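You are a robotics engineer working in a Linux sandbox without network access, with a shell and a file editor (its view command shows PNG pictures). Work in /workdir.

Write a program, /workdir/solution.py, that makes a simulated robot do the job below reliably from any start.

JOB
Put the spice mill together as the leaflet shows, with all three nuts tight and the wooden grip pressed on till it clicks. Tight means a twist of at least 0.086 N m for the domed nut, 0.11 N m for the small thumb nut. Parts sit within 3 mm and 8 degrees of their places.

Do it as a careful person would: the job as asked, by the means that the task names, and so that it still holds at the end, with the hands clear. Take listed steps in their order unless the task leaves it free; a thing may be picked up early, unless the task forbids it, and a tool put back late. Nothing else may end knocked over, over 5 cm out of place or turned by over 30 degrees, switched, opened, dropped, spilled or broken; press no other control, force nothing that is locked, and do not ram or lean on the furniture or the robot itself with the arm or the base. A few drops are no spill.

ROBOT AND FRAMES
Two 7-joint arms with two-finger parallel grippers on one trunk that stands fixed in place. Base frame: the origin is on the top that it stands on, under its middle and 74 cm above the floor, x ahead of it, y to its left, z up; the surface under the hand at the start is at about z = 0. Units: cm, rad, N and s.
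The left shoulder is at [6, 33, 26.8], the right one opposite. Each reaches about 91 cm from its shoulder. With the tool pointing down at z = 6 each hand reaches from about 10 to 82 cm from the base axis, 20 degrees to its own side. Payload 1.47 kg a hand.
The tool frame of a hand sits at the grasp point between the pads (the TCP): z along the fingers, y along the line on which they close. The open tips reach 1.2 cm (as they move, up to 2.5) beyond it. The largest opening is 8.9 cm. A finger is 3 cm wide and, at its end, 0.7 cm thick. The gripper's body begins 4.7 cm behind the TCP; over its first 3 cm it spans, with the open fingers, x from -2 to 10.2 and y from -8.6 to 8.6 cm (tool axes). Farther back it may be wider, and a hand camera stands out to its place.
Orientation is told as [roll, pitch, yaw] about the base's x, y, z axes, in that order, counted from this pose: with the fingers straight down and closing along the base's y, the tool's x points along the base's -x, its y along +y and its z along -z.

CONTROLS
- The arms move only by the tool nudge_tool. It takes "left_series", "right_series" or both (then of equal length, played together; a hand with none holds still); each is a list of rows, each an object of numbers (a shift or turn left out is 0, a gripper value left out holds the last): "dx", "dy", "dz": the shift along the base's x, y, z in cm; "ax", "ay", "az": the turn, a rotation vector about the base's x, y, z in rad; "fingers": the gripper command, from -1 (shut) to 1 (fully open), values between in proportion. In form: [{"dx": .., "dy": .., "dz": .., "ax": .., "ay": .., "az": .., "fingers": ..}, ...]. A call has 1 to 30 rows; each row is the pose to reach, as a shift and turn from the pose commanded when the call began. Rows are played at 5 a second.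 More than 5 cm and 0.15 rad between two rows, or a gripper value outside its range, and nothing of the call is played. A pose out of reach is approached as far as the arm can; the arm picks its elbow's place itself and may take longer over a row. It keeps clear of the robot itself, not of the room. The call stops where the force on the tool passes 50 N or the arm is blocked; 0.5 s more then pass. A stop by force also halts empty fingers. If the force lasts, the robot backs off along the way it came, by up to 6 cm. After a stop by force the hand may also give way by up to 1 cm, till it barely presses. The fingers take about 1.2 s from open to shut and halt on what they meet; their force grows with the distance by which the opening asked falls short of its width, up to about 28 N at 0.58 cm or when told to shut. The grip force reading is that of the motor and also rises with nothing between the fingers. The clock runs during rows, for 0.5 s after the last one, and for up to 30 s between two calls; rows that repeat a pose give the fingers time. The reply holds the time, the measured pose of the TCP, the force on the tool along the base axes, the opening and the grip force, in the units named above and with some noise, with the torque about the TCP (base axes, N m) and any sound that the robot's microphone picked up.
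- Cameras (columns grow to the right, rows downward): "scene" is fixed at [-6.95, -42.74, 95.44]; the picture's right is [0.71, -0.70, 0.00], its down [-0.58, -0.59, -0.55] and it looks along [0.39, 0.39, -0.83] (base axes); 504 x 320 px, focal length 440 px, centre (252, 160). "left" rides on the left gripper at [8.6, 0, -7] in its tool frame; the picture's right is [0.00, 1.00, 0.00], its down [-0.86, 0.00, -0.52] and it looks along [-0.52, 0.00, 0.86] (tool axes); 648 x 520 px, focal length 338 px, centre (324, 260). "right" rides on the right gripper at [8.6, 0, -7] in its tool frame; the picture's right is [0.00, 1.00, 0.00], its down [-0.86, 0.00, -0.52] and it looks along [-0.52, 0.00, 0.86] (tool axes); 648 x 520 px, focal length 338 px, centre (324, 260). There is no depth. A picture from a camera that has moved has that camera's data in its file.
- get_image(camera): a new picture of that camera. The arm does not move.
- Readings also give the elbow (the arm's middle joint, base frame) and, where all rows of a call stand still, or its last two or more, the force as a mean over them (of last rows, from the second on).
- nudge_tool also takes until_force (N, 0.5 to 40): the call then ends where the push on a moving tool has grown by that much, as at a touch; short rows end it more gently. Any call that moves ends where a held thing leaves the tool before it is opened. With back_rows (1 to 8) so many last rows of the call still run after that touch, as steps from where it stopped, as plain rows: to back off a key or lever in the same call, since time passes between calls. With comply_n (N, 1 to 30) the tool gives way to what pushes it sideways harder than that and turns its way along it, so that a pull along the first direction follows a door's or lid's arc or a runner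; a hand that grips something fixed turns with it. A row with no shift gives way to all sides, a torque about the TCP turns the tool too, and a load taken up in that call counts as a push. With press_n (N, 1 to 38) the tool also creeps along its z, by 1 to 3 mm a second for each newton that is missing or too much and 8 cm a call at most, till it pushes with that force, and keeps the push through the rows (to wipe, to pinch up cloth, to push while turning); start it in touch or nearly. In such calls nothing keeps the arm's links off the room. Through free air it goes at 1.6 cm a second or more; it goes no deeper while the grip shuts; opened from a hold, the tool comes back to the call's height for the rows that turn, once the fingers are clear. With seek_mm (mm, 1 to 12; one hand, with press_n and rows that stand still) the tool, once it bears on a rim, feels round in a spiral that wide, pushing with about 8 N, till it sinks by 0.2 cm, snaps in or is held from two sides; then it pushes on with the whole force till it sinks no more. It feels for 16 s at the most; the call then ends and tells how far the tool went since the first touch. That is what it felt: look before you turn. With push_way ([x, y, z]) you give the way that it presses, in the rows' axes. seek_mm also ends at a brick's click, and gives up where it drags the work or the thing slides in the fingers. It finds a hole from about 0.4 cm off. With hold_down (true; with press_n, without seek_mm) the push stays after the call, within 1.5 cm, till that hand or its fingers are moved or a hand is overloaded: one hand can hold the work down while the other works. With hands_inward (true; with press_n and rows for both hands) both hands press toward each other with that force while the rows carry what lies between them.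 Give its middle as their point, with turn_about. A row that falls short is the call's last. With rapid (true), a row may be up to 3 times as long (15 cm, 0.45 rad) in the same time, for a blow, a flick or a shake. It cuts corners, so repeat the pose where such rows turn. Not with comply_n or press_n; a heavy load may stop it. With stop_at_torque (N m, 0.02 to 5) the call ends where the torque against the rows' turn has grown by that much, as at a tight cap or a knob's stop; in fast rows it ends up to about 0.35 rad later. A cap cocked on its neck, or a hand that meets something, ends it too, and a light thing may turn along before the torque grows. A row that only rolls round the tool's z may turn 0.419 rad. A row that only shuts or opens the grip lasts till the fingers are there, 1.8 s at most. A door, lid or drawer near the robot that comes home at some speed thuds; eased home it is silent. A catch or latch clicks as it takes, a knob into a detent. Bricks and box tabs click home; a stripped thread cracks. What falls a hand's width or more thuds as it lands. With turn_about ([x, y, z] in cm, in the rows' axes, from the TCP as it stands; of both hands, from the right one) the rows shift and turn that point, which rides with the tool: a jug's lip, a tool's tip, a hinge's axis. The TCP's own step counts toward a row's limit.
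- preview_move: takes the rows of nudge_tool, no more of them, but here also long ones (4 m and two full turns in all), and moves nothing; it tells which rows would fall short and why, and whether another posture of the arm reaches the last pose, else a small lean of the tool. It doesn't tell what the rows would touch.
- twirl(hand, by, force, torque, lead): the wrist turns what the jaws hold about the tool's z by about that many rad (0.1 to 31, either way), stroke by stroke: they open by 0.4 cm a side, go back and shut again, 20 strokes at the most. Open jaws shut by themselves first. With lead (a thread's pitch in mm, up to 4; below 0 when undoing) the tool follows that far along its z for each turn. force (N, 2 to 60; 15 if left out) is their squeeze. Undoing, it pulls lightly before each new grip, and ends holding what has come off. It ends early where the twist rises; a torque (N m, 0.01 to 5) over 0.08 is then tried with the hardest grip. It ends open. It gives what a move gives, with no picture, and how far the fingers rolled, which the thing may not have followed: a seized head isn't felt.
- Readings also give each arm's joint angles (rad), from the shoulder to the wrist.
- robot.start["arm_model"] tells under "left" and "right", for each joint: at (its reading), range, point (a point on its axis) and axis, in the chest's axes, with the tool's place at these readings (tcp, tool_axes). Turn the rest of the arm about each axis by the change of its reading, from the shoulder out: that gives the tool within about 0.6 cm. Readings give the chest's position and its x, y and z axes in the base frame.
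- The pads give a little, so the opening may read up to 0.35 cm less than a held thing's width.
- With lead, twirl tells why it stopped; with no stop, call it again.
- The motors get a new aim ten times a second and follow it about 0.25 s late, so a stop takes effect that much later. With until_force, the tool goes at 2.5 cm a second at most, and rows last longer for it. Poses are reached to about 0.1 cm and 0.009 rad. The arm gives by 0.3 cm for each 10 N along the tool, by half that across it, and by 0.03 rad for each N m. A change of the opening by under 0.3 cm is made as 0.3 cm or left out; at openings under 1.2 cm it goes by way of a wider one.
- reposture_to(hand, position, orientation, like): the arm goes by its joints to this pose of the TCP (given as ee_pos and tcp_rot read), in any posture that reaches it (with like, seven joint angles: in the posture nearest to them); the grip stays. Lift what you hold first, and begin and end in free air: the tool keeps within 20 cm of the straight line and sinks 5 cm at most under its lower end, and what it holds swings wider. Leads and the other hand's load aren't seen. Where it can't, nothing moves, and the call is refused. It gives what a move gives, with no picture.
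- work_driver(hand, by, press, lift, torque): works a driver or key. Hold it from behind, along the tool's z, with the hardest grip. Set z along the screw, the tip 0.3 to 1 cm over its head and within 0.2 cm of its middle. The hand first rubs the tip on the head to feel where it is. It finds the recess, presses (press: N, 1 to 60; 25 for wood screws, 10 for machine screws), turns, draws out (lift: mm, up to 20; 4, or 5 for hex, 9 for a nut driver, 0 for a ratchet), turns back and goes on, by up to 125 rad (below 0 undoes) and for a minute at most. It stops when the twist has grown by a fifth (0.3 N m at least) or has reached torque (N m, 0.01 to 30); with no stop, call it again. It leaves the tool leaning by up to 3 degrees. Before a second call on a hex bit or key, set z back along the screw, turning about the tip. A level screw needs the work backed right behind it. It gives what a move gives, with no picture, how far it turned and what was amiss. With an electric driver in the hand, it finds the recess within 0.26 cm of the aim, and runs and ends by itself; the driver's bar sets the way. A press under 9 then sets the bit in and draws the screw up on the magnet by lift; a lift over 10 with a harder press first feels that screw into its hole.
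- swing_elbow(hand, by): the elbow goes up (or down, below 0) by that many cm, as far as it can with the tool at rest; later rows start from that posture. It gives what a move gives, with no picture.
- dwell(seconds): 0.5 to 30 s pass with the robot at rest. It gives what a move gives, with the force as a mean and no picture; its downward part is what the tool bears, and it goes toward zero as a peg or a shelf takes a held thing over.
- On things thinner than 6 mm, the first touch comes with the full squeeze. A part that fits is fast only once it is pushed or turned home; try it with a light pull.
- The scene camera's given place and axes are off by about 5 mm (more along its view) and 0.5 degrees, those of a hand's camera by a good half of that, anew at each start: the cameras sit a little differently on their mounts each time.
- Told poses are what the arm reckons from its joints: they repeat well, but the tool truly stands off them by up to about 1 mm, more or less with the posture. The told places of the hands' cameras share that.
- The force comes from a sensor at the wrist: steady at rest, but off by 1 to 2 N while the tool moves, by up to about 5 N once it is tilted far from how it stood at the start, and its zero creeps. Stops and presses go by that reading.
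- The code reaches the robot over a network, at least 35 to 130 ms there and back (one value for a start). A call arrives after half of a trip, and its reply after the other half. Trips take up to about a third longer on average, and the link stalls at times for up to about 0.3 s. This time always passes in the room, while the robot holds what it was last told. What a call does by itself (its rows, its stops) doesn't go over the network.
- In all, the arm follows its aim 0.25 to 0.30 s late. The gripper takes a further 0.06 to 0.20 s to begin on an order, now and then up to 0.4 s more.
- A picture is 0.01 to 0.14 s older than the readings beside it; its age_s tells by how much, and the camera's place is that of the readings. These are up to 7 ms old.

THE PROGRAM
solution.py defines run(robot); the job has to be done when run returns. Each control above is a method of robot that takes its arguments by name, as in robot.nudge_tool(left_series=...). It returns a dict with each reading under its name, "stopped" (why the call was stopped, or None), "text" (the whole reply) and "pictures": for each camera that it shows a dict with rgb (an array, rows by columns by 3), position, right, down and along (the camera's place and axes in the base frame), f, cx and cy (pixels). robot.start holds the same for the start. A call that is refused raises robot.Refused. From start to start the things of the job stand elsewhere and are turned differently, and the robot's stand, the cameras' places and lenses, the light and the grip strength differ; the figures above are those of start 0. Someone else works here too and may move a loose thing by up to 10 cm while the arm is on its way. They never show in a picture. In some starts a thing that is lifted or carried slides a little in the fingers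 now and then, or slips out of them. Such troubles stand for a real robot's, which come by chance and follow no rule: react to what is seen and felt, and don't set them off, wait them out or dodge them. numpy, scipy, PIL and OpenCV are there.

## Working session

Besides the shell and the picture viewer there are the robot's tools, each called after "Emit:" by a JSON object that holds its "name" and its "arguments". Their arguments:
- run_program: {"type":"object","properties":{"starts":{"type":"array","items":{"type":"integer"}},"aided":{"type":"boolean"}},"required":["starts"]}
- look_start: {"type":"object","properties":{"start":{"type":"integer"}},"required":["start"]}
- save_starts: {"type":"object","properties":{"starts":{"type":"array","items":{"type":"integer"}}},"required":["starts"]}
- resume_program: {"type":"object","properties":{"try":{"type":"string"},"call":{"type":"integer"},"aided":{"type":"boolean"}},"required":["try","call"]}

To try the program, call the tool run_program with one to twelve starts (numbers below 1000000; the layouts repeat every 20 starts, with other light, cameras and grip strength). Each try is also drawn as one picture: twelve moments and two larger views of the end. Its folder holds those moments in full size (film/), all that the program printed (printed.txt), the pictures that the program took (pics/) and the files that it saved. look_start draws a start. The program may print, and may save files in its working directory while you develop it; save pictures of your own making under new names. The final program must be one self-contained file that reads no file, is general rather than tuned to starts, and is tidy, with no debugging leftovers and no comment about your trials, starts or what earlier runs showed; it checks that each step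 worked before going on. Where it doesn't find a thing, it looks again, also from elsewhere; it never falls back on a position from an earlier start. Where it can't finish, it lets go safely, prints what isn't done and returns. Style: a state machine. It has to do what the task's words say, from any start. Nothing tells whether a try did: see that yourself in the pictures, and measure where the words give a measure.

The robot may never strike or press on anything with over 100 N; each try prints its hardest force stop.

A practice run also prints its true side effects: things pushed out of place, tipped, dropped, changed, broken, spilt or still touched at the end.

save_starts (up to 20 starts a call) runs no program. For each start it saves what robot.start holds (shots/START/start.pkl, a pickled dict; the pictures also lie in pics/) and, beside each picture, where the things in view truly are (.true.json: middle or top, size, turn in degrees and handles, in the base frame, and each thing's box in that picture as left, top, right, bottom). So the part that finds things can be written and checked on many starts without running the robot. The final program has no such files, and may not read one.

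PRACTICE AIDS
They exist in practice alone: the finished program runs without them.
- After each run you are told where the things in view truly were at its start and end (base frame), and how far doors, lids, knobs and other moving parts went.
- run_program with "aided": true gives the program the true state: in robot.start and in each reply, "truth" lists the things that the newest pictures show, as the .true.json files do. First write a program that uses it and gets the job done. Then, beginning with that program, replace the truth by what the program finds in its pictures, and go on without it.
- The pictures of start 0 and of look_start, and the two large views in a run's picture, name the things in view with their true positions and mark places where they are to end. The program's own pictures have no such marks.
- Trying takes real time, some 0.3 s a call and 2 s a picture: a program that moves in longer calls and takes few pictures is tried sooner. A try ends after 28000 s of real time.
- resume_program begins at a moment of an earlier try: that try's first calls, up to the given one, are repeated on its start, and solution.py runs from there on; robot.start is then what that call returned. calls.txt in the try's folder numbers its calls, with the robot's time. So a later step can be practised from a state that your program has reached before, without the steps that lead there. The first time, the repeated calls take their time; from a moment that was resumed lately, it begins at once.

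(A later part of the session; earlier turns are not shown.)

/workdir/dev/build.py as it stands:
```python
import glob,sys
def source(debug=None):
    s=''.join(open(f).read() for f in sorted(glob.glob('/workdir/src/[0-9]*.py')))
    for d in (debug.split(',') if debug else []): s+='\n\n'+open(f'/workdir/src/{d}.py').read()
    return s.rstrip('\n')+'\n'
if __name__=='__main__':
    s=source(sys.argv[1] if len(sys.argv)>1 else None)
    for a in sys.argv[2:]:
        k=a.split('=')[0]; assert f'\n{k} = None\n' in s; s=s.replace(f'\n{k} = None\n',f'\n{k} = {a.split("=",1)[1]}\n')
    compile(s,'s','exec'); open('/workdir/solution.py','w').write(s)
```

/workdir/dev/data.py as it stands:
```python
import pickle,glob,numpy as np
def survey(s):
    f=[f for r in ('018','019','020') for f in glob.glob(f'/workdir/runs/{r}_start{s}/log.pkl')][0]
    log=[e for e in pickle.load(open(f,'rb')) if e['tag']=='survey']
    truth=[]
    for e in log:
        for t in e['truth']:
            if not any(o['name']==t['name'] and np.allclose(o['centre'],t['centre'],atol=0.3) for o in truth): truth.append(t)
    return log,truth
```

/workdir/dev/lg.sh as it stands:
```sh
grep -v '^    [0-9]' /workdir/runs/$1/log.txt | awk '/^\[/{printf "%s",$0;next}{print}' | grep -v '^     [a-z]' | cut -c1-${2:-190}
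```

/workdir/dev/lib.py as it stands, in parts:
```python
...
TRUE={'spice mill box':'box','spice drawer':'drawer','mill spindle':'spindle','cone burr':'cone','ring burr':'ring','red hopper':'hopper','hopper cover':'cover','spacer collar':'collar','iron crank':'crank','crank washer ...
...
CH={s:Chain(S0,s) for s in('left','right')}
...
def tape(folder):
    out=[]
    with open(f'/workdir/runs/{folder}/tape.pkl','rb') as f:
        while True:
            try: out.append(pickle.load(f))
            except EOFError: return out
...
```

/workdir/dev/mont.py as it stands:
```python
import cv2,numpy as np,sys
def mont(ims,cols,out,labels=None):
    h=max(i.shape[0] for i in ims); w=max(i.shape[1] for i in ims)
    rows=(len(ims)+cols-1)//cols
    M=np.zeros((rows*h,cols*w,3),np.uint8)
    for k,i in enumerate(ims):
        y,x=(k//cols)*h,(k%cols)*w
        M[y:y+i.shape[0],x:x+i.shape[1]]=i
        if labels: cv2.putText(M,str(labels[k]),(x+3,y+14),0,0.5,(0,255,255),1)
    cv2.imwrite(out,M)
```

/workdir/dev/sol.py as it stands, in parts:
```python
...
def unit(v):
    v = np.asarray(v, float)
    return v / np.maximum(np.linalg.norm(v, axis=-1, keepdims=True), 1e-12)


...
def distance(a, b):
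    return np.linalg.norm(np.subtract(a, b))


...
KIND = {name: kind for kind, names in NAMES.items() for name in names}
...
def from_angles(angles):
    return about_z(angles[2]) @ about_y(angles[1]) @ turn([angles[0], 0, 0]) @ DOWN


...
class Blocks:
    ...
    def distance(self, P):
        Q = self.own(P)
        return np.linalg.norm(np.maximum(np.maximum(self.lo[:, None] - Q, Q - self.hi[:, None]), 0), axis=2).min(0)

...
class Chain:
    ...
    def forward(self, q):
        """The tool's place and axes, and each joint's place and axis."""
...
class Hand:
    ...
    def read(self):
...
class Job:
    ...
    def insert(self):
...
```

```bash
cd /workdir && bash dev/lg.sh 024_start9; bash dev/lg.sh 024_start7 | head -20
```

```text
[0 0s] SURVEY   => SQUARE_BOX cpu 28.9
[28 42s] SQUARE_BOX   => NEXT_PART cpu 0.0 box at [36.55 -5.01  4.76] tilt 0 yaw 4 | err [-0.05 -0.01 -0.04] tilt 0 yaw 4
[28 42s] NEXT_PART   => FIND cpu 0.0
[28 42s] FIND drawer  => CHOOSE cpu 1.5 drawer at [25.47 15.47  2.39] tilt 0 yaw 0 | err [-0.13 -0.03 -0.01] tilt 0 yaw 0
[33 80s] CHOOSE drawer  => GRASP cpu 0.1 right seat True cost 0.0 x -2.4 lean 0.00 aside 0 depth 0.6 open 7.3 drop 0.00
[33 80s] GRASP drawer  => CARRY cpu 0.1 drawer at [25.49 15.47  5.85] tilt 1 yaw 0 | err [-0.11 -0.03  3.45] tilt 0 yaw 0
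[41 100s] CARRY drawer  => LINE_UP cpu 0.9 drawer at [24.21 -5.83 13.32] tilt 0 yaw 4 | err [ 0.01 -0.03  0.12] tilt 1 yaw 4
[48 110s] LINE_UP drawer  => SLIDE_IN cpu 0.3 drawer at [24.1  -5.73  3.31] tilt 0 yaw 4 | err [ 0.1  -0.03  0.11] tilt 0 yaw 4
[53 119s] SLIDE_IN drawer  => PUSH_HOME cpu 0.0 drawer at [30.82 -5.41  2.86] tilt 0 yaw 4 | err [ 6.82  0.29 -0.34] tilt 0 yaw 4
[59 134s] PUSH_HOME drawer  => CHECK cpu 0.0 drawer at [34.47 -5.11  2.81] tilt 0 yaw 4 | err [10.47  0.59 -0.39] tilt 0 yaw 4
[66 152s] CHECK drawer  => PUSH_HOME cpu 0.3 drawer at [34.11 -5.47  2.97] tilt 2 yaw 0 | err [-0.39 -0.37  0.17] tilt 0 yaw 4
[69 156s] PUSH_HOME drawer  => CHECK cpu 0.0 drawer at [34.46 -5.15  2.81] tilt 0 yaw 4 | err [-0.04 -0.05  0.01] tilt 0 yaw 4
[76 172s] CHECK drawer  => NEXT_PART cpu 0.1 drawer at [34.73 -5.15  2.59] tilt 1 yaw 3 | err [ 0.23 -0.05 -0.21] tilt 0 yaw 4
[77 172s] NEXT_PART drawer  => FIND cpu 0.0
[77 172s] FIND spindle  => CHOOSE cpu 1.0 spindle at [41.34 14.28  7.36] tilt 0 yaw 0 | err [-0.16 -0.02 -0.04] tilt 0 yaw 0
[83 184s] CHOOSE spindle  => GRASP cpu 0.1 right seat True cost 0.0 x 0.0 lean 0.00 aside 0 depth 0.6 open 2.9 drop 0.00
[83 184s] GRASP spindle  => CARRY cpu 0.1 spindle at [41.28 14.39 10.91] tilt 0 yaw -0 | err [-0.22  0.09  3.51] tilt 0 yaw 0
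[92 207s] CARRY spindle  => LINE_UP cpu 0.7 spindle at [37.05 -5.05 17.9 ] tilt 0 yaw 12 | err [ 0.25 -0.15 -0.3 ] tilt 0 yaw 3
[98 215s] LINE_UP spindle  => INSERT cpu 1.0 spindle at [36.65 -4.98 14.77] tilt 0 yaw 4 | err [ 0.15 -0.08  0.07] tilt 0 yaw 8
[109 226s] INSERT spindle  => RELEASE cpu 0.0 spindle at [36.64 -4.97 11.69] tilt 0 yaw 4 | err [ 0.14 -0.07 -3.01] tilt 0 yaw 8
[112 235s] RELEASE spindle  => CHECK cpu 0.0 spindle at [36.64 -4.97 11.69] tilt 0 yaw 4 | err [ 0.14 -0.07 -3.01] tilt 0 yaw 8
[116 241s] CHECK spindle  => NEXT_PART cpu 0.2 spindle at [36.58 -5.01 11.51] tilt 0 yaw 4 | err [ 0.08 -0.01  0.01] tilt 0 yaw 11
[119 244s] NEXT_PART spindle  => FIND cpu 0.0
[119 244s] FIND cone  => CHOOSE cpu 1.0 cone at [37.85 13.31  1.96] tilt 1 yaw -66 | err [-0.15  0.01  0.16] tilt 0 yaw 83
[128 259s] CHOOSE cone  => GRASP cpu 2.1 right seat True cost 2.5 x 0.0 lean 0.79 aside -1 depth 0.15 open 4.2 drop 0.77
[128 259s] GRASP cone  => CARRY cpu 0.1 cone at [37.86 13.32  5.44] tilt 1 yaw -66 | err [-0.14  0.02  3.64] tilt 0 yaw 83
[137 281s] CARRY cone  => LINE_UP cpu 0.5 cone at [36.47 -5.   22.85] tilt 0 yaw 79 | err [ 0.07 -0.1   0.15] tilt 1 yaw 227
[144 296s] LINE_UP cone  => INSERT cpu 0.2 cone at [36.62 -4.99 19.87] tilt 0 yaw 78 | err [ 0.12 -0.09  0.17] tilt 1 yaw 227
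[149 302s] INSERT cone  => RELEASE cpu 0.0 cone at [36.59 -4.99  9.03] tilt 0 yaw 78 | err [  0.09  -0.09 -10.67] tilt 1 yaw 227
[152 318s] RELEASE cone  => CHECK cpu 0.0 cone at [36.59 -4.99  9.03] tilt 0 yaw 78 | err [  0.09  -0.09 -10.67] tilt 1 yaw 227
[156 325s] CHECK cone  => NEXT_PART cpu 0.2 cone at [36.58 -5.08  8.32] tilt 2 yaw 79 | err [ 0.08 -0.18  0.12] tilt 0 yaw 229
[159 328s] NEXT_PART cone  => FIND cpu 0.0
[159 328s] FIND ring  => CHOOSE cpu 3.3 ring at [44.99 32.55  1.75] tilt 12 yaw 98 | err [-0.01 -0.05  0.05] tilt 14 yaw 97
[170 346s] CHOOSE ring  => GRASP cpu 6.5 left seat True cost 1.0 x 0.0 lean -0.39 aside -0.4 depth -0.05 open 6.5 drop 0.00
[170 346s] GRASP ring  => CARRY cpu 0.1 ring at [44.97 32.55  5.24] tilt 12 yaw 99 | err [-0.03 -0.05  3.54] tilt 14 yaw 97
[177 369s] CARRY ring  => LINE_UP cpu 0.7 ring at [36.24 -5.04 22.84] tilt 4 yaw -178 | err [-0.16 -0.04  0.04] tilt 2 yaw 183
[183 379s] LINE_UP ring  => INSERT cpu 0.5 ring at [36.47 -5.06 19.86] tilt 0 yaw -176 | err [-0.13 -0.06  0.16] tilt 2 yaw 184
[188 385s] INSERT ring  => LINE_UP cpu 0.0 ring at [36.41 -5.05 10.9 ] tilt 0 yaw -176 | err [-0.19 -0.05 -8.8 ] tilt 2 yaw 184
[191 400s] LINE_UP ring  => INSERT cpu 0.5 ring at [36.39 -5.06 10.81] tilt 0 yaw -176 | err [-0.11 -0.06  0.01] tilt 2 yaw 183
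[196 404s] INSERT ring  => RELEASE cpu 0.0 ring at [36.39 -5.11  8.4 ] tilt 0 yaw -176 | err [-0.11 -0.11 -2.4 ] tilt 2 yaw 183
[197 408s] RELEASE ring  => CHECK cpu 0.0 ring at [36.39 -5.11  8.4 ] tilt 0 yaw -176 | err [-0.11 -0.11 -2.4 ] tilt 2 yaw 183
[201 414s] CHECK ring  => NEXT_PART cpu 0.2 ring at [36.45 -5.08  8.26] tilt 0 yaw -176 | err [-0.15 -0.08  0.06] tilt 0 yaw 183
[204 418s] NEXT_PART ring  => FIND cpu 0.0
[204 418s] FIND hopper  => CHOOSE cpu 2.3 hopper at [35.31 30.6   3.29] tilt 0 yaw 2 | err [-0.19 -0.   -0.01] tilt 0 yaw 2
[211 428s] CHOOSE hopper  => GRASP cpu 1.6 left seat True cost 0.3 x 0.0 lean 0.00 aside 0 depth 0.4 open 8.9 drop 0.00
[211 428s] GRASP hopper  => CARRY cpu 0.1 hopper at [35.29 30.59  6.81] tilt 0 yaw 2 | err [-0.21 -0.01  3.51] tilt 0 yaw 2
[218 446s] CARRY hopper  => LINE_UP cpu 1.1 hopper at [36.57 -5.21 22.69] tilt 0 yaw 4 | err [-0.03 -0.01 -0.01] tilt 0 yaw 3
[225 458s] LINE_UP hopper  => INSERT cpu 0.5 hopper at [36.45 -5.14 18.3 ] tilt 0 yaw 3 | err [-0.05  0.06  0.1 ] tilt 1 yaw 3
[230 465s] INSERT hopper  => LINE_UP cpu 0.0 hopper at [36.45 -4.97 12.62] tilt 0 yaw 3 | err [-0.05  0.23 -5.58] tilt 1 yaw 3
[232 474s] LINE_UP hopper  => INSERT cpu 0.6 hopper at [36.42 -5.04 12.68] tilt 0 yaw 4 | err [-0.18 -0.04  0.18] tilt 0 yaw 3
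[237 478s] INSERT hopper  => RELEASE cpu 0.0 hopper at [36.4  -5.06 10.56] tilt 0 yaw 4 | err [-0.2  -0.06 -1.94] tilt 0 yaw 3
[238 482s] RELEASE hopper  => CHECK cpu 0.0 hopper at [36.4  -5.06 10.56] tilt 0 yaw 4 | err [-0.2  -0.06 -1.94] tilt 0 yaw 3
[242 489s] CHECK hopper  => NEXT_PART cpu 0.4 hopper at [36.42 -5.04 10.78] tilt 1 yaw 4 | err [-0.08 -0.14  0.28] tilt 0 yaw 4
[245 492s] NEXT_PART hopper  => FIND cpu 0.0
[245 492s] FIND left thumb nut  => CHOOSE cpu 1.3 left thumb nut at [ 22.47 -43.9    1.  ] tilt 0 yaw -70 | err [-0.03 -0.   -0.  ] tilt 0 yaw 86
[252 501s] CHOOSE left thumb nut  => GRASP cpu 1.7 right seat True cost 1.4 x 0.0 lean 0.00 aside 0 depth 0.6 open 3.9 drop 0.00
[252 501s] GRASP left thumb nut  => CARRY cpu 0.1 left thumb nut at [ 22.47 -43.86   4.53] tilt 0 yaw -70 | err [-0.03  0.04  3.53] tilt 0 yaw 86
[259 518s] CARRY left thumb nut  => TROUBLE the left thumb nut slipped out cpu 0.0 left thumb nut at [ 32.69 -44.22  17.6 ] tilt 1 yaw -70 | err [10.19 -0.32 16.6 ] tilt 0 yaw 86
[260 520s] RECOVER left thumb nut  => FIND cpu 0.0 left thumb nut at [ 32.69 -44.22  17.6 ] tilt 1 yaw -70 | err [10.19 -0.32 16.6 ] tilt 0 yaw 86
[262 524s] FIND left thumb nut  => SEARCH cpu 1.0 left thumb nut: unknown
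[267 530s] SEARCH left thumb nut  => FIND cpu 2.8 left thumb nut at [ 26.51 -52.02   1.  ] tilt 0 yaw 11 | err [ 0.31 -0.12 -0.  ] tilt 180 yaw 42
[275 540s] FIND left thumb nut  => CHOOSE cpu 2.1 left thumb nut at [ 26.15 -51.99   1.  ] tilt 180 yaw -33 | err [-0.05 -0.09  0.  ] tilt 180 yaw 42
[281 550s] CHOOSE left thumb nut  => GRASP cpu 11.9 right seat False cost 1.5 x 0.0 lean -2.95 aside -1 depth 0.25 open 3.9 drop 0.00
[281 550s] GRASP left thumb nut  => SET_DOWN cpu 0.1 left thumb nut at [ 26.19 -52.01   4.59] tilt 180 yaw -33 | err [-0.01 -0.11  3.59] tilt 180 yaw 42
[288 579s] SET_DOWN left thumb nut  => FIND cpu 0.1 left thumb nut at [21.04 -4.94  1.02] tilt 180 yaw 60 | err [4.440e+00 2.116e+01 2.000e-02] tilt 0 yaw 236
[294 594s] FIND left thumb nut  => CHOOSE cpu 2.3 left thumb nut at [20.97 -5.01  1.  ] tilt 180 yaw 159 | err [ 4.37 21.09  0.  ] tilt 0 yaw 236
[303 608s] CHOOSE left thumb nut  => GRASP cpu 5.5 left seat False cost 0.7 x 0.0 lean -3.14 aside 0 depth 0.4 open 3.9 drop 0.00
[303 608s] GRASP left thumb nut  => SET_DOWN cpu 0.1 left thumb nut at [20.97 -5.04  4.49] tilt 180 yaw 160 | err [ 4.37 21.06  3.49] tilt 0 yaw 236
[313 638s] SET_DOWN left thumb nut  => FIND cpu 0.0 left thumb nut at [21.02 -5.01  1.01] tilt 180 yaw 90 | err [4.420e+00 2.109e+01 1.000e-02] tilt 0 yaw 236
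[319 653s] FIND left thumb nut  => CHOOSE cpu 2.3 left thumb nut at [21.  -5.1  1. ] tilt 180 yaw 142 | err [ 0.  -0.1  0. ] tilt 180 yaw 66
[330 671s] CHOOSE left thumb nut  => GRASP cpu 5.6 left seat False cost 0.7 x 0.0 lean -3.14 aside 0 depth 0.4 open 3.9 drop 0.00
[330 671s] GRASP left thumb nut  => SET_DOWN cpu 0.1 left thumb nut at [21.09 -5.09  4.57] tilt 180 yaw 142 | err [ 0.09 -0.09  3.57] tilt 180 yaw 66
[340 700s] SET_DOWN left thumb nut  => FIND cpu 0.0 left thumb nut at [20.98  0.94  1.03] tilt 180 yaw 120 | err [-0.02  5.94  0.03] tilt 180 yaw 66
[344 711s] FIND left thumb nut  => CHOOSE cpu 1.8 left thumb nut at [20.9   0.92  1.  ] tilt 180 yaw 136 | err [-0.1  -0.08  0.  ] tilt 180 yaw 44
[353 723s] CHOOSE left thumb nut  => GRASP cpu 5.0 right seat False cost 0.8 x 0.0 lean -3.14 aside 0 depth 0.4 open 3.9 drop 0.00
[353 723s] GRASP left thumb nut  => SET_DOWN cpu 0.1 left thumb nut at [20.99  0.97  4.54] tilt 180 yaw 136 | err [-0.01 -0.03  3.54] tilt 180 yaw 44
[362 750s] SET_DOWN left thumb nut  => FIND cpu 0.0 left thumb nut at [21.01  1.06  1.05] tilt 180 yaw 120 | err [0.01 0.06 0.05] tilt 180 yaw 44
[366 761s] FIND left thumb nut  => CHOOSE cpu 1.8 left thumb nut at [20.94  0.99  1.  ] tilt 180 yaw 114 | err [-0.06 -0.01  0.  ] tilt 180 yaw 44
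[377 780s] CHOOSE left thumb nut  => GRASP cpu 5.3 left seat False cost 0.7 x 0.0 lean -3.14 aside 0 depth 0.4 open 3.9 drop 0.00
[377 780s] GRASP left thumb nut  => SET_DOWN cpu 0.1 left thumb nut at [20.89  1.03  4.52] tilt 180 yaw 114 | err [-0.11  0.03  3.52] tilt 180 yaw 44
[386 806s] SET_DOWN left thumb nut  => TROUBLE the left thumb nut slipped out cpu 0.0 left thumb nut at [20.88  1.02 14.44] tilt 180 yaw 114 | err [-0.12  0.02 13.44] tilt 180 yaw 44
[387 807s] RECOVER left thumb nut  => FIND cpu 0.0 left thumb nut at [20.88  1.02 14.44] tilt 180 yaw 114 | err [-0.12  0.02 13.44] tilt 180 yaw 44
[389 812s] FIND left thumb nut  => CHOOSE cpu 1.8 left thumb nut at [24.72  3.67  1.  ] tilt 180 yaw 13 | err [-0.08 -0.03  0.  ] tilt 180 yaw 34
[396 820s] CHOOSE left thumb nut  => GRASP cpu 3.6 left seat False cost 0.7 x 0.0 lean -3.14 aside 0 depth 0.4 open 3.9 drop 0.00
[396 820s] GRASP left thumb nut  => SET_DOWN cpu 0.1 left thumb nut at [24.74  3.71  4.52] tilt 180 yaw 12 | err [-0.06  0.01  3.52] tilt 180 yaw 34
[403 842s] SET_DOWN left thumb nut  => FIND cpu 0.0 left thumb nut at [ 22.03 -11.02   1.01] tilt 180 yaw -180 | err [-2.770e+00 -1.472e+01  1.000e-02] tilt 180 yaw 34
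[409 860s] FIND left thumb nut  => CHOOSE cpu 2.0 left thumb nut at [ 21.93 -11.08   1.  ] tilt 180 yaw 150 | err [ -2.87 -14.78   0.  ] tilt 180 yaw 34
[423 885s] CHOOSE left thumb nut  => GRASP cpu 5.1 left seat False cost 0.6 x 0.0 lean -3.14 aside 0 depth 0.4 open 3.9 drop 0.00
[423 885s] GRASP left thumb nut  => FIND cpu 0.1 left thumb nut at [ 21.93 -11.08   1.  ] tilt 180 yaw 150 | err [ -2.87 -14.78   0.  ] tilt 180 yaw 34
[429 903s] FIND left thumb nut  => SEARCH cpu 0.9 left thumb nut: unknown
[438 920s] SEARCH left thumb nut  => FIND cpu 2.5 left thumb nut at [26.71 -2.83  0.69] tilt 15 yaw -31 | err [ 1.91 -6.53 -0.31] tilt 180 yaw 34
[447 933s] FIND left thumb nut  => CHOOSE cpu 1.6 left thumb nut at [26.93 -2.77  1.  ] tilt 180 yaw -98 | err [ 2.13 -6.47  0.  ] tilt 180 yaw 34
[453 942s] CHOOSE left thumb nut  => GRASP cpu 3.1 right seat False cost 3.2 x 0.0 lean -2.55 aside -1 depth 0.05 open 3.3 drop 0.00
[453 942s] GRASP left thumb nut  => SET_DOWN cpu 0.1 left thumb nut at [26.92 -2.76  4.49] tilt 180 yaw -98 | err [ 2.12 -6.46  3.49] tilt 180 yaw 34
[462 969s] SET_DOWN left thumb nut  => TROUBLE the left thumb nut slipped out cpu 0.0 left thumb nut at [26.9  -2.79 16.72] tilt 180 yaw -98 | err [ 2.1  -6.49 15.72] tilt 180 yaw 34
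[463 971s] RECOVER left thumb nut  => FIND cpu 0.0 left thumb nut at [26.9  -2.79 16.72] tilt 180 yaw -98 | err [ 2.1  -6.49 15.72] tilt 180 yaw 34
[465 975s] FIND left thumb nut  => SEARCH cpu 3.1 left thumb nut: unknown
[474 996s] SEARCH left thumb nut  => FIND cpu 2.9 left thumb nut at [29.8   5.44  1.1 ] tilt 179 yaw -1 | err [-0.   -0.06  0.1 ] tilt 180 yaw 120
[482 1007s] FIND left thumb nut  => CHOOSE cpu 1.9 left thumb nut at [29.76  5.42  1.  ] tilt 180 yaw 131 | err [-0.04 -0.08  0.  ] tilt 180 yaw 120
[489 1023s] CHOOSE left thumb nut  => GRASP cpu 2.7 left seat False cost 1.0 x 0.0 lean -3.14 aside -0.7 depth 0.4 open 3.9 drop 0.00
[489 1023s] GRASP left thumb nut  => SET_DOWN cpu 0.1 left thumb nut at [29.75  5.38  4.51] tilt 180 yaw 131 | err [-0.05 -0.12  3.51] tilt 180 yaw 120
[498 1044s] SET_DOWN left thumb nut  => FIND cpu 0.0 left thumb nut at [ 22.04 -11.04   1.01] tilt 180 yaw 30 | err [5.440e+00 1.506e+01 1.000e-02] tilt 0 yaw 236
[504 1059s] FIND left thumb nut  => CHOOSE cpu 1.9 left thumb nut at [ 22.1  -11.11   1.  ] tilt 180 yaw 143 | err [ 0.   -0.11  0.  ] tilt 180 yaw 18
[517 1083s] CHOOSE left thumb nut  => GRASP cpu 5.4 left seat False cost 0.6 x 0.0 lean -3.14 aside 0 depth 0.4 open 3.9 drop 0.00
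[517 1083s] GRASP left thumb nut  => TROUBLE the left thumb nut does not come free cpu 0.1 left thumb nut at [ 22.13 -11.08   3.13] tilt 179 yaw 143 | err [ 0.03 -0.08  2.13] tilt 180 yaw 18
[528 1112s] RECOVER left thumb nut  => FIND cpu 0.0 left thumb nut at [ 22.13 -11.08   3.13] tilt 179 yaw 143 | err [ 0.03 -0.08  2.13] tilt 180 yaw 18
[0 0s] SURVEY   => SQUARE_BOX cpu 30.3
[28 43s] SQUARE_BOX   => NEXT_PART cpu 0.0 box at [35.28  2.57  4.75] tilt 0 yaw -0 | err [-0.12 -0.13 -0.05] tilt 0 yaw 0
[28 43s] NEXT_PART   => FIND cpu 0.0
[28 43s] FIND drawer  => CHOOSE cpu 1.4 drawer at [33.21 19.22  2.4 ] tilt 0 yaw 113 | err [-0.09 -0.18 -0.  ] tilt 0 yaw 114
[35 84s] CHOOSE drawer  => GRASP cpu 1.6 right seat False cost 0.0 x 1 lean 0.00 aside 0 depth 0.6 open 7.3 drop 0.00
[35 84s] GRASP drawer  => SET_DOWN cpu 0.1 drawer at [33.18 19.29  5.94] tilt 0 yaw 114 | err [-0.12 -0.11  3.54] tilt 0 yaw 114
[45 110s] SET_DOWN drawer  => FIND cpu 0.0 drawer at [17.92  3.1   1.61] tilt 0 yaw -45 | err [-15.38 -16.3   -0.79] tilt 0 yaw 114
[51 128s] FIND drawer  => CHOOSE cpu 1.5 drawer at [19.21  1.46  1.6 ] tilt 0 yaw 135 | err [ 1.21 -1.44  0.  ] tilt 0 yaw -45
[57 139s] CHOOSE drawer  => GRASP cpu 0.0 right seat True cost 0.1 x -2.4 lean 0.00 aside 0 depth 0.6 open 7.3 drop 0.00
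[57 139s] GRASP drawer  => CARRY cpu 0.1 drawer at [19.2   1.52  5.06] tilt 0 yaw 134 | err [ 1.2  -1.38  3.46] tilt 0 yaw -45
[66 161s] CARRY drawer  => LINE_UP cpu 1.1 drawer at [22.81  2.64 13.29] tilt 0 yaw -0 | err [-1.79  0.14  0.19] tilt 0 yaw 179
[71 171s] LINE_UP drawer  => TROUBLE the drawer touched too early cpu 0.0 drawer at [22.82  2.76  7.91] tilt 1 yaw -0 | err [-1.78  0.26 -5.19] tilt 0 yaw 179
[73 177s] RECOVER drawer  => CARRY cpu 0.0 drawer at [22.82  2.76  7.91] tilt 1 yaw -0 | err [-1.78  0.26 -5.19] tilt 0 yaw 179
[73 177s] CARRY drawer  => LINE_UP cpu 1.2 drawer at [22.76  2.7  13.1 ] tilt 0 yaw -0 | err [-1.74  0.1   0.2 ] tilt 1 yaw 179
[81 188s] LINE_UP drawer  => TROUBLE the drawer touched too early cpu 0.0 drawer at [22.86  2.75  7.97] tilt 0 yaw -0 | err [-1.64  0.15 -4.93] tilt 1 yaw 179
[83 194s] RECOVER drawer  => CARRY cpu 0.0 drawer at [22.86  2.75  7.97] tilt 0 yaw -0 | err [-1.64  0.15 -4.93] tilt 1 yaw 179
[83 194s] CARRY drawer  => LINE_UP cpu 1.1 drawer at [22.76  2.7  13.42] tilt 2 yaw -0 | err [-1.74  0.1   0.22] tilt 3 yaw 180
[91 205s] LINE_UP drawer  => TROUBLE the drawer touched too early cpu 0.0 drawer at [22.84  2.79  8.01] tilt 0 yaw -0 | err [-1.66  0.19 -5.19] tilt 3 yaw 180
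[93 210s] RECOVER drawer  => CARRY cpu 0.0 drawer at [22.84  2.79  8.01] tilt 0 yaw -0 | err [-1.66  0.19 -5.19] tilt 3 yaw 180
[93 210s] CARRY drawer  => LINE_UP cpu 1.2 drawer at [22.72  2.73 13.15] tilt 0 yaw -0 | err [-1.88  0.13  0.25] tilt 3 yaw 180
```

```bash
cd /workdir && bash dev/lg.sh 024_start0 150 | grep -n -i 'thumb' | head -14; awk '/CHECK hopper/{f=1} f' runs/024_start0/log.txt | grep -B12 -A3 'limit at' | cut -c1-200 | head -40; sed -n '/^\[33 /,/^\[48 /p' runs/024_start4/log.txt | cut -c1-170
```

```text
61:[262 506s] FIND left thumb nut  => CHOOSE cpu 1.4 left thumb nut at [ 22.56 -25.87   1.8 ] tilt 0 yaw -119 | err [ 0.06 -0.07 -0.  ] tilt 0 yaw 0
62:[269 516s] CHOOSE left thumb nut  => GRASP cpu 2.1 left seat True cost 1.8 x 0.0 lean 0.00 aside 0 depth 0.6 open 3.9 drop 0.00
63:[269 516s] GRASP left thumb nut  => TROUBLE refused: it found no way there; nothing moved cpu 0.1 left thumb nut at [ 22.56 -25.87   1.8 ] tilt 0 yaw 
64:[271 522s] RECOVER left thumb nut  => FIND cpu 0.0 left thumb nut at [ 22.56 -25.87   1.8 ] tilt 0 yaw -119 | err [ 0.06 -0.07 -0.  ] tilt 0 yaw 0
65:[271 522s] FIND left thumb nut  => CHOOSE cpu 1.3 left thumb nut at [ 22.54 -25.86   1.8 ] tilt 0 yaw -110 | err [ 0.04 -0.06 -0.  ] tilt 0 yaw 0
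66:[275 527s] CHOOSE left thumb nut  => GRASP cpu 2.0 left seat True cost 1.8 x 0.0 lean 0.00 aside 0 depth 0.6 open 3.9 drop 0.00
67:[275 527s] GRASP left thumb nut  => TROUBLE the left arm did not get there: stopped (left hand): the force on the tool passed its limit at 67 N (the r
68:[277 536s] RECOVER left thumb nut  => FIND cpu 0.0 left thumb nut at [ 22.54 -25.86   1.8 ] tilt 0 yaw -110 | err [ 0.04 -0.06 -0.  ] tilt 0 yaw 0
69:[279 540s] FIND left thumb nut  => SEARCH cpu 1.5 left thumb nut: unknown
70:[285 549s] SEARCH left thumb nut  => FIND cpu 3.1 left thumb nut at [ 16.47 -32.78   1.25] tilt 14 yaw 8 | err [ 1.27 10.42 -0.55] tilt 67 yaw 28
71:[293 566s] FIND left thumb nut  => CHOOSE cpu 4.0 left thumb nut at [ 16.61 -32.65   1.15] tilt 3 yaw -0 | err [ 1.41 10.55 -0.65] tilt 67 yaw 28
72:[299 576s] CHOOSE left thumb nut  => GRASP cpu 9.0 left seat False cost 1.0 x 0.0 lean -0.39 aside 1 depth 0.6 open 3.9 drop 0.00
73:[299 576s] GRASP left thumb nut  => TROUBLE refused: it found no way there; nothing moved cpu 0.1 left thumb nut at [ 16.61 -32.65   1.15] tilt 3 yaw 
74:[301 589s] RECOVER left thumb nut  => FIND cpu 0.0 left thumb nut at [ 16.61 -32.65   1.15] tilt 3 yaw -0 | err [ 1.41 10.55 -0.65] tilt 67 yaw 28
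  => FIND cpu 0.0 left thumb nut at [ 22.56 -25.87   1.8 ] tilt 0 yaw -119 | err [ 0.06 -0.07 -0.  ] tilt 0 yaw 0
[271 522s] FIND left thumb nut
    272 r reposture_to  p 27.45,-24.11,12.41 r 0.00,-0.48,-2.79 w 0.41 F 0.0,-0.8,0.7 Tz -0.050
    273 pic right
    274 r reposture_to  p 21.07,-16.98,15.55 r 0.01,-0.48,-1.40 w 0.41 F 0.1,-0.1,0.2 Tz 0.010
    275 pic right
  => CHOOSE cpu 1.3 left thumb nut at [ 22.54 -25.86   1.8 ] tilt 0 yaw -110 | err [ 0.04 -0.06 -0.  ] tilt 0 yaw 0
[275 527s] CHOOSE left thumb nut
  => GRASP cpu 2.0 left seat True cost 1.8 x 0.0 lean 0.00 aside 0 depth 0.6 open 3.9 drop 0.00
[275 527s] GRASP left thumb nut
    276 r reposture_to  p 19.98,-55.04,32.02 r -0.00,0.00,2.15 w 0.41 F 0.6,-0.7,0.3 Tz 0.010
    277 l reposture_to  p 31.41,-18.79,12.04 r 0.13,-0.01,-0.00 w 8.64 F 2.0,0.1,0.6 Tz 0.050 STOP stopped (left hand): the force on the tool passed its limit  HEARD thud
  => TROUBLE the left arm did not get there: stopped (left hand): the force on the tool passed its limit at 67 N (the readings are from after the stop); the commanded pose is now the measured one cpu 
[277 536s] RECOVER left thumb nut
    278 l 2  p 31.36,-18.82,12.20 r 0.11,-0.02,0.01 w 8.87 F -0.5,-0.2,0.1 Tz 0.000 HEARD thud
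    279 l 11 until_force=8 p 31.33,-19.33,17.21 r 0.11,-0.02,0.01 w 8.87 F -0.5,0.0,0.6 Tz 0.000
[33 82s] CHOOSE drawer
  => GRASP cpu 0.5 right seat True cost 0.3 x -2.4 lean 0.00 aside 0 depth 0.6 open 7.3 drop 0.00
[33 82s] GRASP drawer
    34 l reposture_to  p 19.95,55.04,32.03 r 0.00,0.00,-2.15 w 0.40 F 0.2,0.0,-0.3 Tz 0.000
    35 reposture_to REFUSED it found no way there; nothing moved
  => TROUBLE refused: it found no way there; nothing moved cpu 0.1 drawer at [25.65 25.43  2.39] tilt 0 yaw -0 | err [ 0.05 -0.07 -0.01] tilt 0 yaw 0
[35 85s] RECOVER drawer
  => FIND cpu 0.0 drawer at [25.65 25.43  2.39] tilt 0 yaw -0 | err [ 0.05 -0.07 -0.01] tilt 0 yaw 0
[35 85s] FIND drawer
    36 l reposture_to  p 32.12,23.29,16.76 r -0.00,-0.28,2.79 w 0.40 F 0.5,0.1,-0.1 Tz 0.020
    37 pic left
    38 l reposture_to  p 30.86,33.31,15.23 r 0.00,-0.48,-2.09 w 0.40 F 0.1,0.0,-0.4 Tz -0.010
    39 pic left
  => CHOOSE cpu 1.4 drawer at [25.64 25.43  2.39] tilt 0 yaw -0 | err [ 0.04 -0.07 -0.01] tilt 0 yaw 0
[39 89s] CHOOSE drawer
  => GRASP cpu 0.8 right seat True cost 0.3 x -2.4 lean 0.20 aside -0.4 depth 0.6 open 7.3 drop 0.00
[39 89s] GRASP drawer
    40 l reposture_to  p 19.93,55.00,32.03 r 0.00,-0.00,-2.15 w 0.40 F 0.4,0.0,-0.5 Tz 0.000
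    41 r reposture_to  p 23.02,25.44,9.57 r -0.00,0.20,-0.00 w 0.57 F -0.4,-1.1,-0.2 Tz -0.030
    42 r 2  p 23.14,25.47,9.61 r -0.00,0.20,-0.00 w 7.39 F 0.1,-0.5,0.1 Tz -0.020
    43 pic right
    44 r 3  p 23.14,25.47,9.61 r -0.00,0.20,-0.00 w 7.39 F -0.1,-0.4,0.0 Tz -0.020
    45 r 22 until_force=4 p 23.18,25.44,4.33 r -0.00,0.20,-0.00 w 7.39 F -0.2,0.4,-0.1 Tz 0.010
    46 r 2  p 23.23,25.39,4.36 r -0.00,0.20,-0.00 w 5.61 F -0.3,0.5,0.0 Tz 0.020
    47 r 11 until_force=12 p 23.22,25.40,7.84 r -0.00,0.20,-0.00 w 5.61 F -0.3,-0.1,-0.7 Tz -0.010
  => CARRY cpu 0.1 drawer at [25.66 25.39  5.87] tilt 0 yaw -0 | err [ 0.06 -0.11  3.47] tilt 0 yaw 0
[47 110s] CARRY drawer
    48 r 6  p 23.23,25.44,10.92 r -0.00,0.20,-0.00 w 5.61 F 0.0,-0.1,-0.7 Tz 0.000
  => TROUBLE the right arm fell short cpu 0.0 drawer at [25.67 25.43  8.95] tilt 0 yaw -0 | err [ 0.07 -0.07  6.55] tilt 0 yaw 0
[48 111s] RECOVER drawer
```

View /workdir/runs/024_start0/film.png

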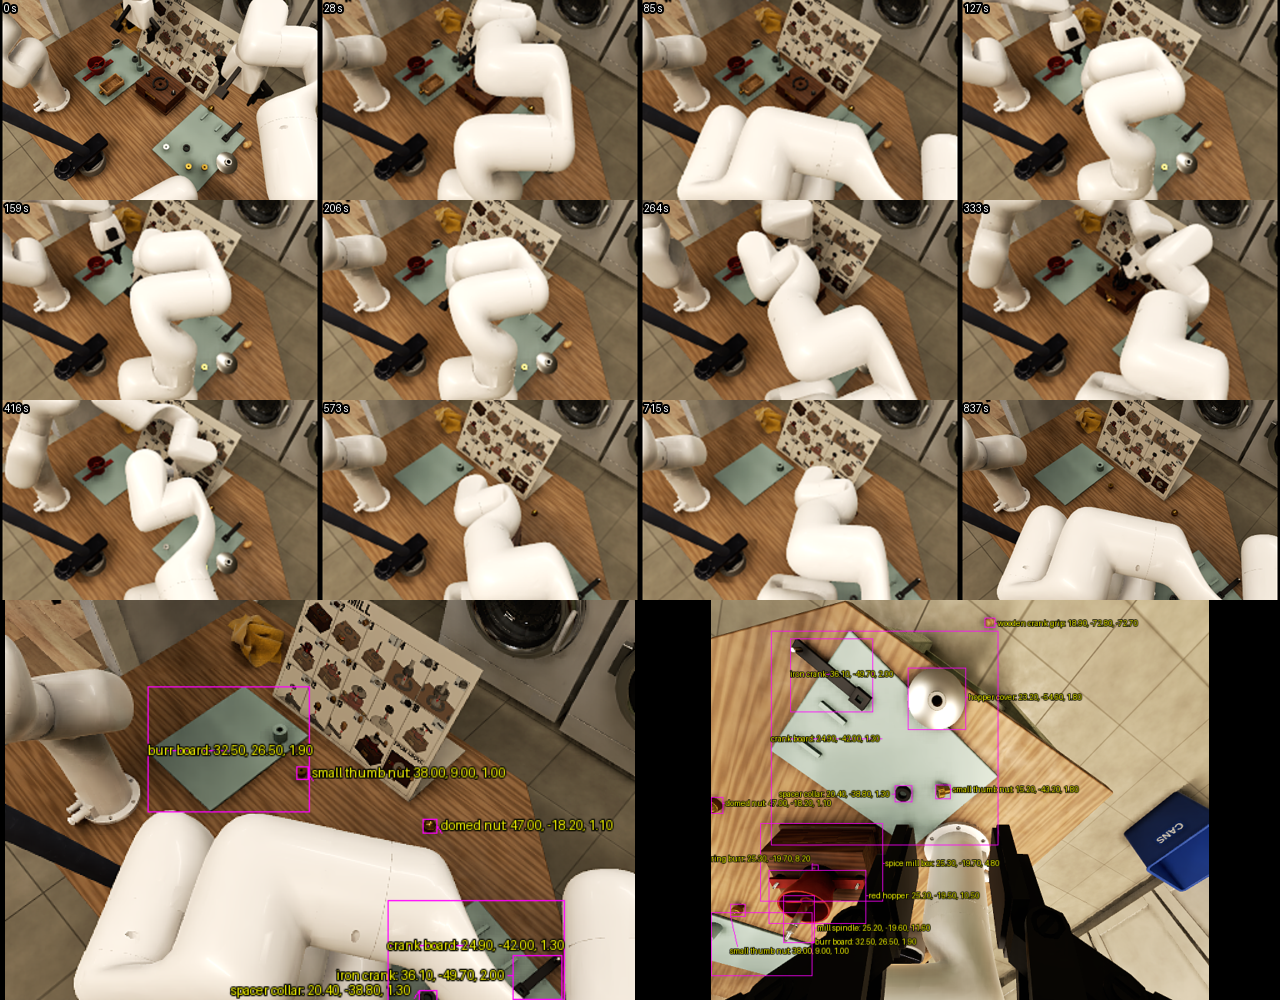

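```bash
cd /workdir && export OMP_NUM_THREADS=1 OPENBLAS_NUM_THREADS=1; cat > /tmp/a.py <<'EOF'
import sys; sys.path.insert(0,'/workdir/dev')
from lib import *
T={e[0]:e for e in tape('024_start4')}
print(T[48][3]['text'][:700]); print(T[48][3]['right_joint angles'],T[48][3]['left_joint angles'],T[48][3]['left_elbow'])
T={e[0]:e for e in tape('024_start0')}
print(T[277][2]); print(T[276][3]['left_joint angles'],T[277][3]['left_joint angles'],T[277][3]['clock']-T[276][3]['clock'])
q0=np.array(T[276][3]['left_joint angles']); q1=np.array(T[277][2]['like'])
for s in np.linspace(0,1,9): print(CH['left'].forward(q0+(q1-q0)*s)[0],end=' ')
print()
for f in ('024_start9','024_start0','024_start2','024_start7'):
    T={e[0]:e for e in tape(f)}; last=None; D=[]
    for n,e in T.items():
        if e[1]=='reposture_to' and 'refused' not in e[3] and last is not None:
            s=e[2]['hand']; a=np.array(last[s+'_joint angles']); b=np.array(e[3][s+'_joint angles']); P=np.array([CH[s].forward(a+(b-a)*x)[0] for x in np.linspace(0,1,21)])
            ch=unit(P[-1]-P[0]); dev=np.linalg.norm(np.cross(P-P[0],ch),axis=1).max(); sink=min(P[0,2],P[-1,2])-P[:,2].min()
            D.append((n,np.abs(b-a).max(),dev,sink,np.abs(b-np.array(e[2]['like'])).max(),e[3]['clock']-last['clock'],distance(P[0],P[-1])))
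        if e[1]=='reposture_to' and 'refused' in e[3]:
            s=e[2]['hand']; a=np.array(last[s+'_joint angles']); b=np.array(e[2]['like']); P=np.array([CH[s].forward(a+(b-a)*x)[0] for x in np.linspace(0,1,21)])
            ch=unit(P[-1]-P[0]); print(f,n,'refused dev',np.linalg.norm(np.cross(P-P[0],ch),axis=1).max().round(),'sink',(min(P[0,2],P[-1,2])-P[:,2].min()).round(),P[0].round(),P[-1].round())
        if 'clock' in e[3]: last=e[3]
    D=np.array(D); print(f,len(D),'like err',np.percentile(D[:,4],[50,90,100]))
    if f=='024_start9': print(D[np.argsort(-D[:,2])[:12]].round(1)); print(D[:30:3].round(1))
EOF
python /tmp/a.py; for n in 260 387 463; do grep -B3 "^    $n " runs/024_start9/log.txt | grep '^    ' | cut -c1-220; done; sed -n '/^\[517 .*GRASP/,/^\[528 /p' runs/024_start9/log.txt | cut -c1-170
```

```text
clock: 111.0
left_ee_pos: [20.0, 54.99, 31.98]
left_tcp_rot: [0.0, -0.003, -2.149]
left_ft_force: [0.2, -0.1, -0.5]
left_ft_torque: [0.03, 0.03, 0.0]
left_grip_width: 0.4
left_gripper_force: 0.1
left_joint angles: [-0.972, -0.754, -0.021, 2.405, -0.016, 1.494, 0.007]
left_elbow: [-3.19, 19.7, 51.79]
right_ee_pos: [23.23, 25.44, 10.92]
right_tcp_rot: [-0.002, 0.197, -0.002]
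right_ft_force: [0.0, -0.1, -0.7]
right_ft_torque: [0.02, 0.03, 0.0]
right_grip_width: 5.61
right_gripper_force: 27.0
right_joint angles: [1.166, 0.642, 0.073, 1.484, 0.159, 1.093, -1.993]
right_elbow: [14.19, -12.91, 47.08]
right hand out of reach, approached as far as the arm can: row 2 (row 2: the arm would meet the oth
[1.166, 0.642, 0.073, 1.484, 0.159, 1.093, -1.993] [-0.972, -0.754, -0.021, 2.405, -0.016, 1.494, 0.007] [-3.19, 19.7, 51.79]
{'hand': 'left', 'position': [22.538400910739576, -25.858971547563794, 8.804231293558745], 'orientation': [1.0870700931453928e-06, 6.656384550095291e-23, -0.3507475335636667], 'like': [0.7895807867338521, 0.7386852223172585, 0.661765424643728, 1.561305881285593, -0.5073690354298045, 1.0191286740213845, -1.8965974936942265]}
[-0.972, -0.759, -0.019, 2.41, -0.014, 1.489, 0.007] [0.628, 0.651, 0.661, 1.569, -0.471, 1.197, -1.728] 3.1000000000000227
[20.05 54.93 31.98] [28.54 53.91 31.69] [37.78 49.25 30.48] [45.99 40.47 28.29] [51.23 28.   25.19] [51.89 13.13 21.4 ] [47.1  -2.19 17.21] [ 36.98 -15.8   12.94] [ 22.54 -25.86   8.8 ] 
024_start9 135 like err [0.03 0.08 0.9 ]
[[ 35.    2.2  25.6   0.    0.1   3.3  74. ]
 [130.    2.   25.4   0.    0.    3.6  71.9]
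 [ 85.    1.9  22.5   0.    0.1   3.6  73.6]
 [426.    2.4  22.1   0.    0.2   3.6  66.9]
 [431.    2.4  22.1   0.    0.    3.5  66.8]
 [532.    2.   22.1   0.    0.    3.1  66.8]
 [520.    2.   22.1   0.    0.1   3.5  66.8]
 [411.    2.   22.    0.    0.    3.1  66.8]
 [506.    2.   21.9   0.    0.    3.1  66.7]
 [306.    2.1  20.2   0.    0.1   3.4  62.1]
 [333.    2.2  20.2   0.    0.    3.4  62.1]
 [321.    2.1  20.1   0.    0.    3.3  62. ]]
[[ 1.   2.4  4.2  0.   0.   3.6 31.6]
 [ 7.   0.8  3.   0.   0.1  2.1 26.9]
 [13.   1.8  1.2  0.   0.   3.   9.4]
 [19.   1.   4.1  0.2  0.   2.3 35. ]
 [25.   1.4  0.3  0.   0.   2.7  9.5]
 [30.   1.7 11.4  0.   0.   3.1 47.4]
 [35.   2.2 25.6  0.   0.1  3.3 74. ]
 [69.   1.8 13.1  0.   0.   3.4 49.6]
 [82.   1.3  0.1  0.   0.   2.5  4. ]
 [94.   0.7  1.6  0.   0.   2.4 20. ]]
024_start0 271 refused dev 30.0 sink 0.0 [20. 55. 32.] [ 23. -26.  16.]
024_start0 301 refused dev 35.0 sink 0.0 [20. 55. 32.] [ 17. -33.   8.]
024_start0 308 refused dev 1.0 sink 0.0 [ 23. -27.  15.] [ 17. -33.   8.]
024_start0 319 refused dev 34.0 sink 0.0 [20. 55. 32.] [ 17. -33.   8.]
024_start0 326 refused dev 1.0 sink 0.0 [ 24. -27.  15.] [ 17. -33.   8.]
024_start0 337 refused dev 34.0 sink 0.0 [20. 55. 32.] [ 17. -33.   8.]
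024_start0 415 refused dev 2.0 sink 0.0 [42. 14. 32.] [38. 10. 13.]
024_start0 416 refused dev 2.0 sink 0.0 [42. 14. 32.] [38. 10. 13.]
024_start0 108 like err [0.02 0.06 0.2 ]
024_start2 22 like err [0.03 0.05 0.06]
024_start7 60 like err [0.03 0.05 0.18]
    259 r 11 until_force=12 p 22.51,-43.88,6.95 r -0.00,0.00,-0.70 w 2.21 F 0.2,0.3,-0.8 Tz -0.010
    260 r reposture_to  p 32.69,-44.21,20.02 r -0.00,-0.02,-0.70 w 0.00 F 5.8,9.4,9.2 Tz -0.030 STOP stopped (right hand): the held thing left the tool; the comm
    386 l 11 until_force=12 p 20.88,1.05,6.13 r 0.00,0.00,2.00 w 2.21 F -1.2,0.0,-0.3 Tz -0.010
    387 l 6  p 20.87,1.05,16.05 r 0.00,0.00,2.00 w 0.00 F -1.0,-0.2,-0.1 Tz -0.010 STOP stopped in row 6 (left hand): the held thing left the tool;  HEARD thud
    462 r 11 until_force=12 p 26.37,-2.53,6.52 r -0.00,0.60,2.73 w 2.13 F 0.8,-0.8,-1.1 Tz 0.010
    463 r 13  p 26.36,-2.56,18.75 r -0.00,0.59,2.73 w 0.00 F 0.9,-0.4,-0.7 Tz -0.030 STOP stopped in row 6 (right hand): the held thing left the tool;
[517 1083s] GRASP left thumb nut
    518 r 4  p 21.54,-8.16,15.97 r -0.00,-0.28,-1.40 w 0.39 F 0.8,0.2,-0.5 Tz -0.050
    519 r reposture_to  p 19.98,-55.04,32.05 r -0.00,0.00,2.15 w 0.39 F 1.0,0.4,-0.5 Tz -0.010
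    520 l reposture_to  p 22.08,-11.14,22.04 r -0.00,-0.00,2.49 w 3.36 F -0.8,0.2,-0.2 Tz -0.010
    521 l 8  p 22.14,-11.10,7.97 r 0.00,-0.00,2.49 w 3.36 F -0.8,0.3,-0.1 Tz 0.000
    522 l 2  p 22.14,-11.10,7.97 r 0.00,-0.00,2.49 w 3.84 F -0.9,0.2,-0.1 Tz -0.010
    523 pic left
    524 l 3  p 22.10,-11.11,8.06 r 0.00,0.01,2.50 w 3.84 F -0.9,0.5,-0.2 Tz -0.010
    525 l 22 until_force=4 p 22.09,-11.03,2.58 r 0.00,0.01,2.50 w 3.84 F -1.0,0.2,-0.3 Tz 0.000
    526 l 2  p 22.09,-11.03,2.58 r 0.00,0.01,2.50 w 2.21 F -1.1,0.2,-0.2 Tz 0.000
    527 l 11 until_force=12 p 22.08,-11.04,4.67 r 0.00,0.01,2.50 w 1.32 F -1.1,0.1,-0.6 Tz -0.010 STOP stopped in row 7 (left hand): the held thing left the tool; 
    528 l 2  p 22.13,-11.01,4.67 r -0.00,0.01,2.50 w 3.89 F -0.8,-0.1,0.0 Tz 0.000
  => TROUBLE the left thumb nut does not come free cpu 0.1 left thumb nut at [ 22.13 -11.08   3.13] tilt 179 yaw 143 | err [ 0.03 -0.08  2.13] tilt 180 yaw 18
[528 1112s] RECOVER left thumb nut
```

```bash
cd /workdir && export OMP_NUM_THREADS=1 OPENBLAS_NUM_THREADS=1; cat > dev/t_slip.py <<'EOF'
from lib import *
import re
for f in sys.argv[1:]:
    T={e[0]:e for e in tape(f)}; L=[(int(m[1]),m[2],m[3]) for m in re.finditer(r'^\[(\d+) \d+s\] (\w+) (.*)$',open(f'/workdir/runs/{f}/log.txt').read(),re.M)]
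    def state(n):
        while T[n][1]=='get_image' or 'refused' in T[n][3]: n-=1
        return T[n][3]
    out=[]
    for i,(n,st,name) in enumerate(L[:-1]):
        if st!='GRASP' or L[i+1][1]!='CARRY': continue
        end=L[i+1][0]; side='left' if 'left_series' in T[end][2] else 'right'; k=KIND[name]
        def rel(m,at):
            r=state(at); p=np.array(r[side+'_ee_pos']); R=from_angles(r[side+'_tcp_rot']); c=[t for t in T[m][3]['truth'] if TRUE.get(t['name'])==k]
            return min(((np.array(t['centre'])-p)@R for t in c),key=np.linalg.norm) if c else None
        pic=max(m for m in range(n,end) if T[m][1]=='get_image'); r0=rel(pic,end-1); j=i+1
        while j<len(L)-1 and L[j][1] in('CARRY','LINE_UP','INSERT','RECOVER'): j+=1
        rs=[rel(m,m) for m in range(end,L[j][0]) if T[m][1]=='get_image']; rs=[r-r0 for r in rs if r is not None and r0 is not None]
        if rs: out.append(f'{name} {rs[0].round(1)} {rs[-1].round(1)}')
    print(f,'; '.join(out))
EOF
python dev/t_slip.py 024_start9 024_start0 024_start2 024_start7 021_start6 021_start0; grep -h 'HEARD' runs/024_start[09]/log.txt | sed 's/.*HEARD//' | sort | uniq -c; python - <<'EOF'
import sys; sys.path.insert(0,'/workdir/dev')
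from lib import *
T={e[0]:e for e in tape('024_start9')}
for n in (260,387,463,527): print(n,T[n][3]['stopped'],T[n][3]['clock']-T[n-1][3]['clock'],T[n][3]['right_gripper_force'],T[n][3]['left_gripper_force'])
EOF
```

```text
024_start9 drawer [-0.  -0.1 -0. ] [ 0.  0. -0.]; spindle [-0. -0.  0.] [-0. -0.  0.]; cone [0. 0. 0.] [ 0.1 -0.   0. ]; ring [-0.1  0.1  0. ] [-0.1  0.1  0. ]; hopper [-0.1  0.2 -0. ] [0.  0.1 0.1]
024_start0 drawer [-0.1 -0.2 -0. ] [-0.1 -0.2 -0.1]; spindle [ 0.1  0.2 -0. ] [ 0.1  0.1 -0. ]; cone [ 0.   0.1 -0. ] [-0.1  0.1 -0. ]; ring [-0.2 -0.1  0.1] [-0.1 -0.2  0. ]; hopper [0.1 0.1 0.1] [0.1 0.1 0. ]; left thumb nut [ 0.  -0.2 -0. ] [ 0.1 -0.2  0. ]
024_start2 drawer [ 0.1 -0.2  0. ] [ 0.1 -0.2 -0. ]
024_start7 drawer [-0.  -0.1  0. ] [ 0.5 -0.1 -2.1]
021_start6 drawer [-0.1  0.1 -0. ] [-0.   0.1  0. ]; spindle [ 0.  -0.  -0.1] [ 0.   0.  -0.1]; cone [-0.  -0.1  0. ] [ 0.  -0.  -0.1]; ring [-0. -0.  0.] [ 0. -0. -0.]
021_start0 drawer [ 0.  -0.1 -0.1] [ 0.  -0.1  0. ]
      3  thud
260 stopped (right hand): the held thing left the tool; the commanded pose is now the measured one 1.7000000000000455 21.7 0.1
387 stopped in row 6 (left hand): the held thing left the tool; the commanded pose is now the measured one 1.6999999999999318 0.2 13.1
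463 stopped in row 6 (right hand): the held thing left the tool; the commanded pose is now the measured one 1.599999999999909 20.7 0.0
527 stopped in row 7 (left hand): the held thing left the tool; the commanded pose is now the measured one 1.7999999999999545 0.0 25.9
```

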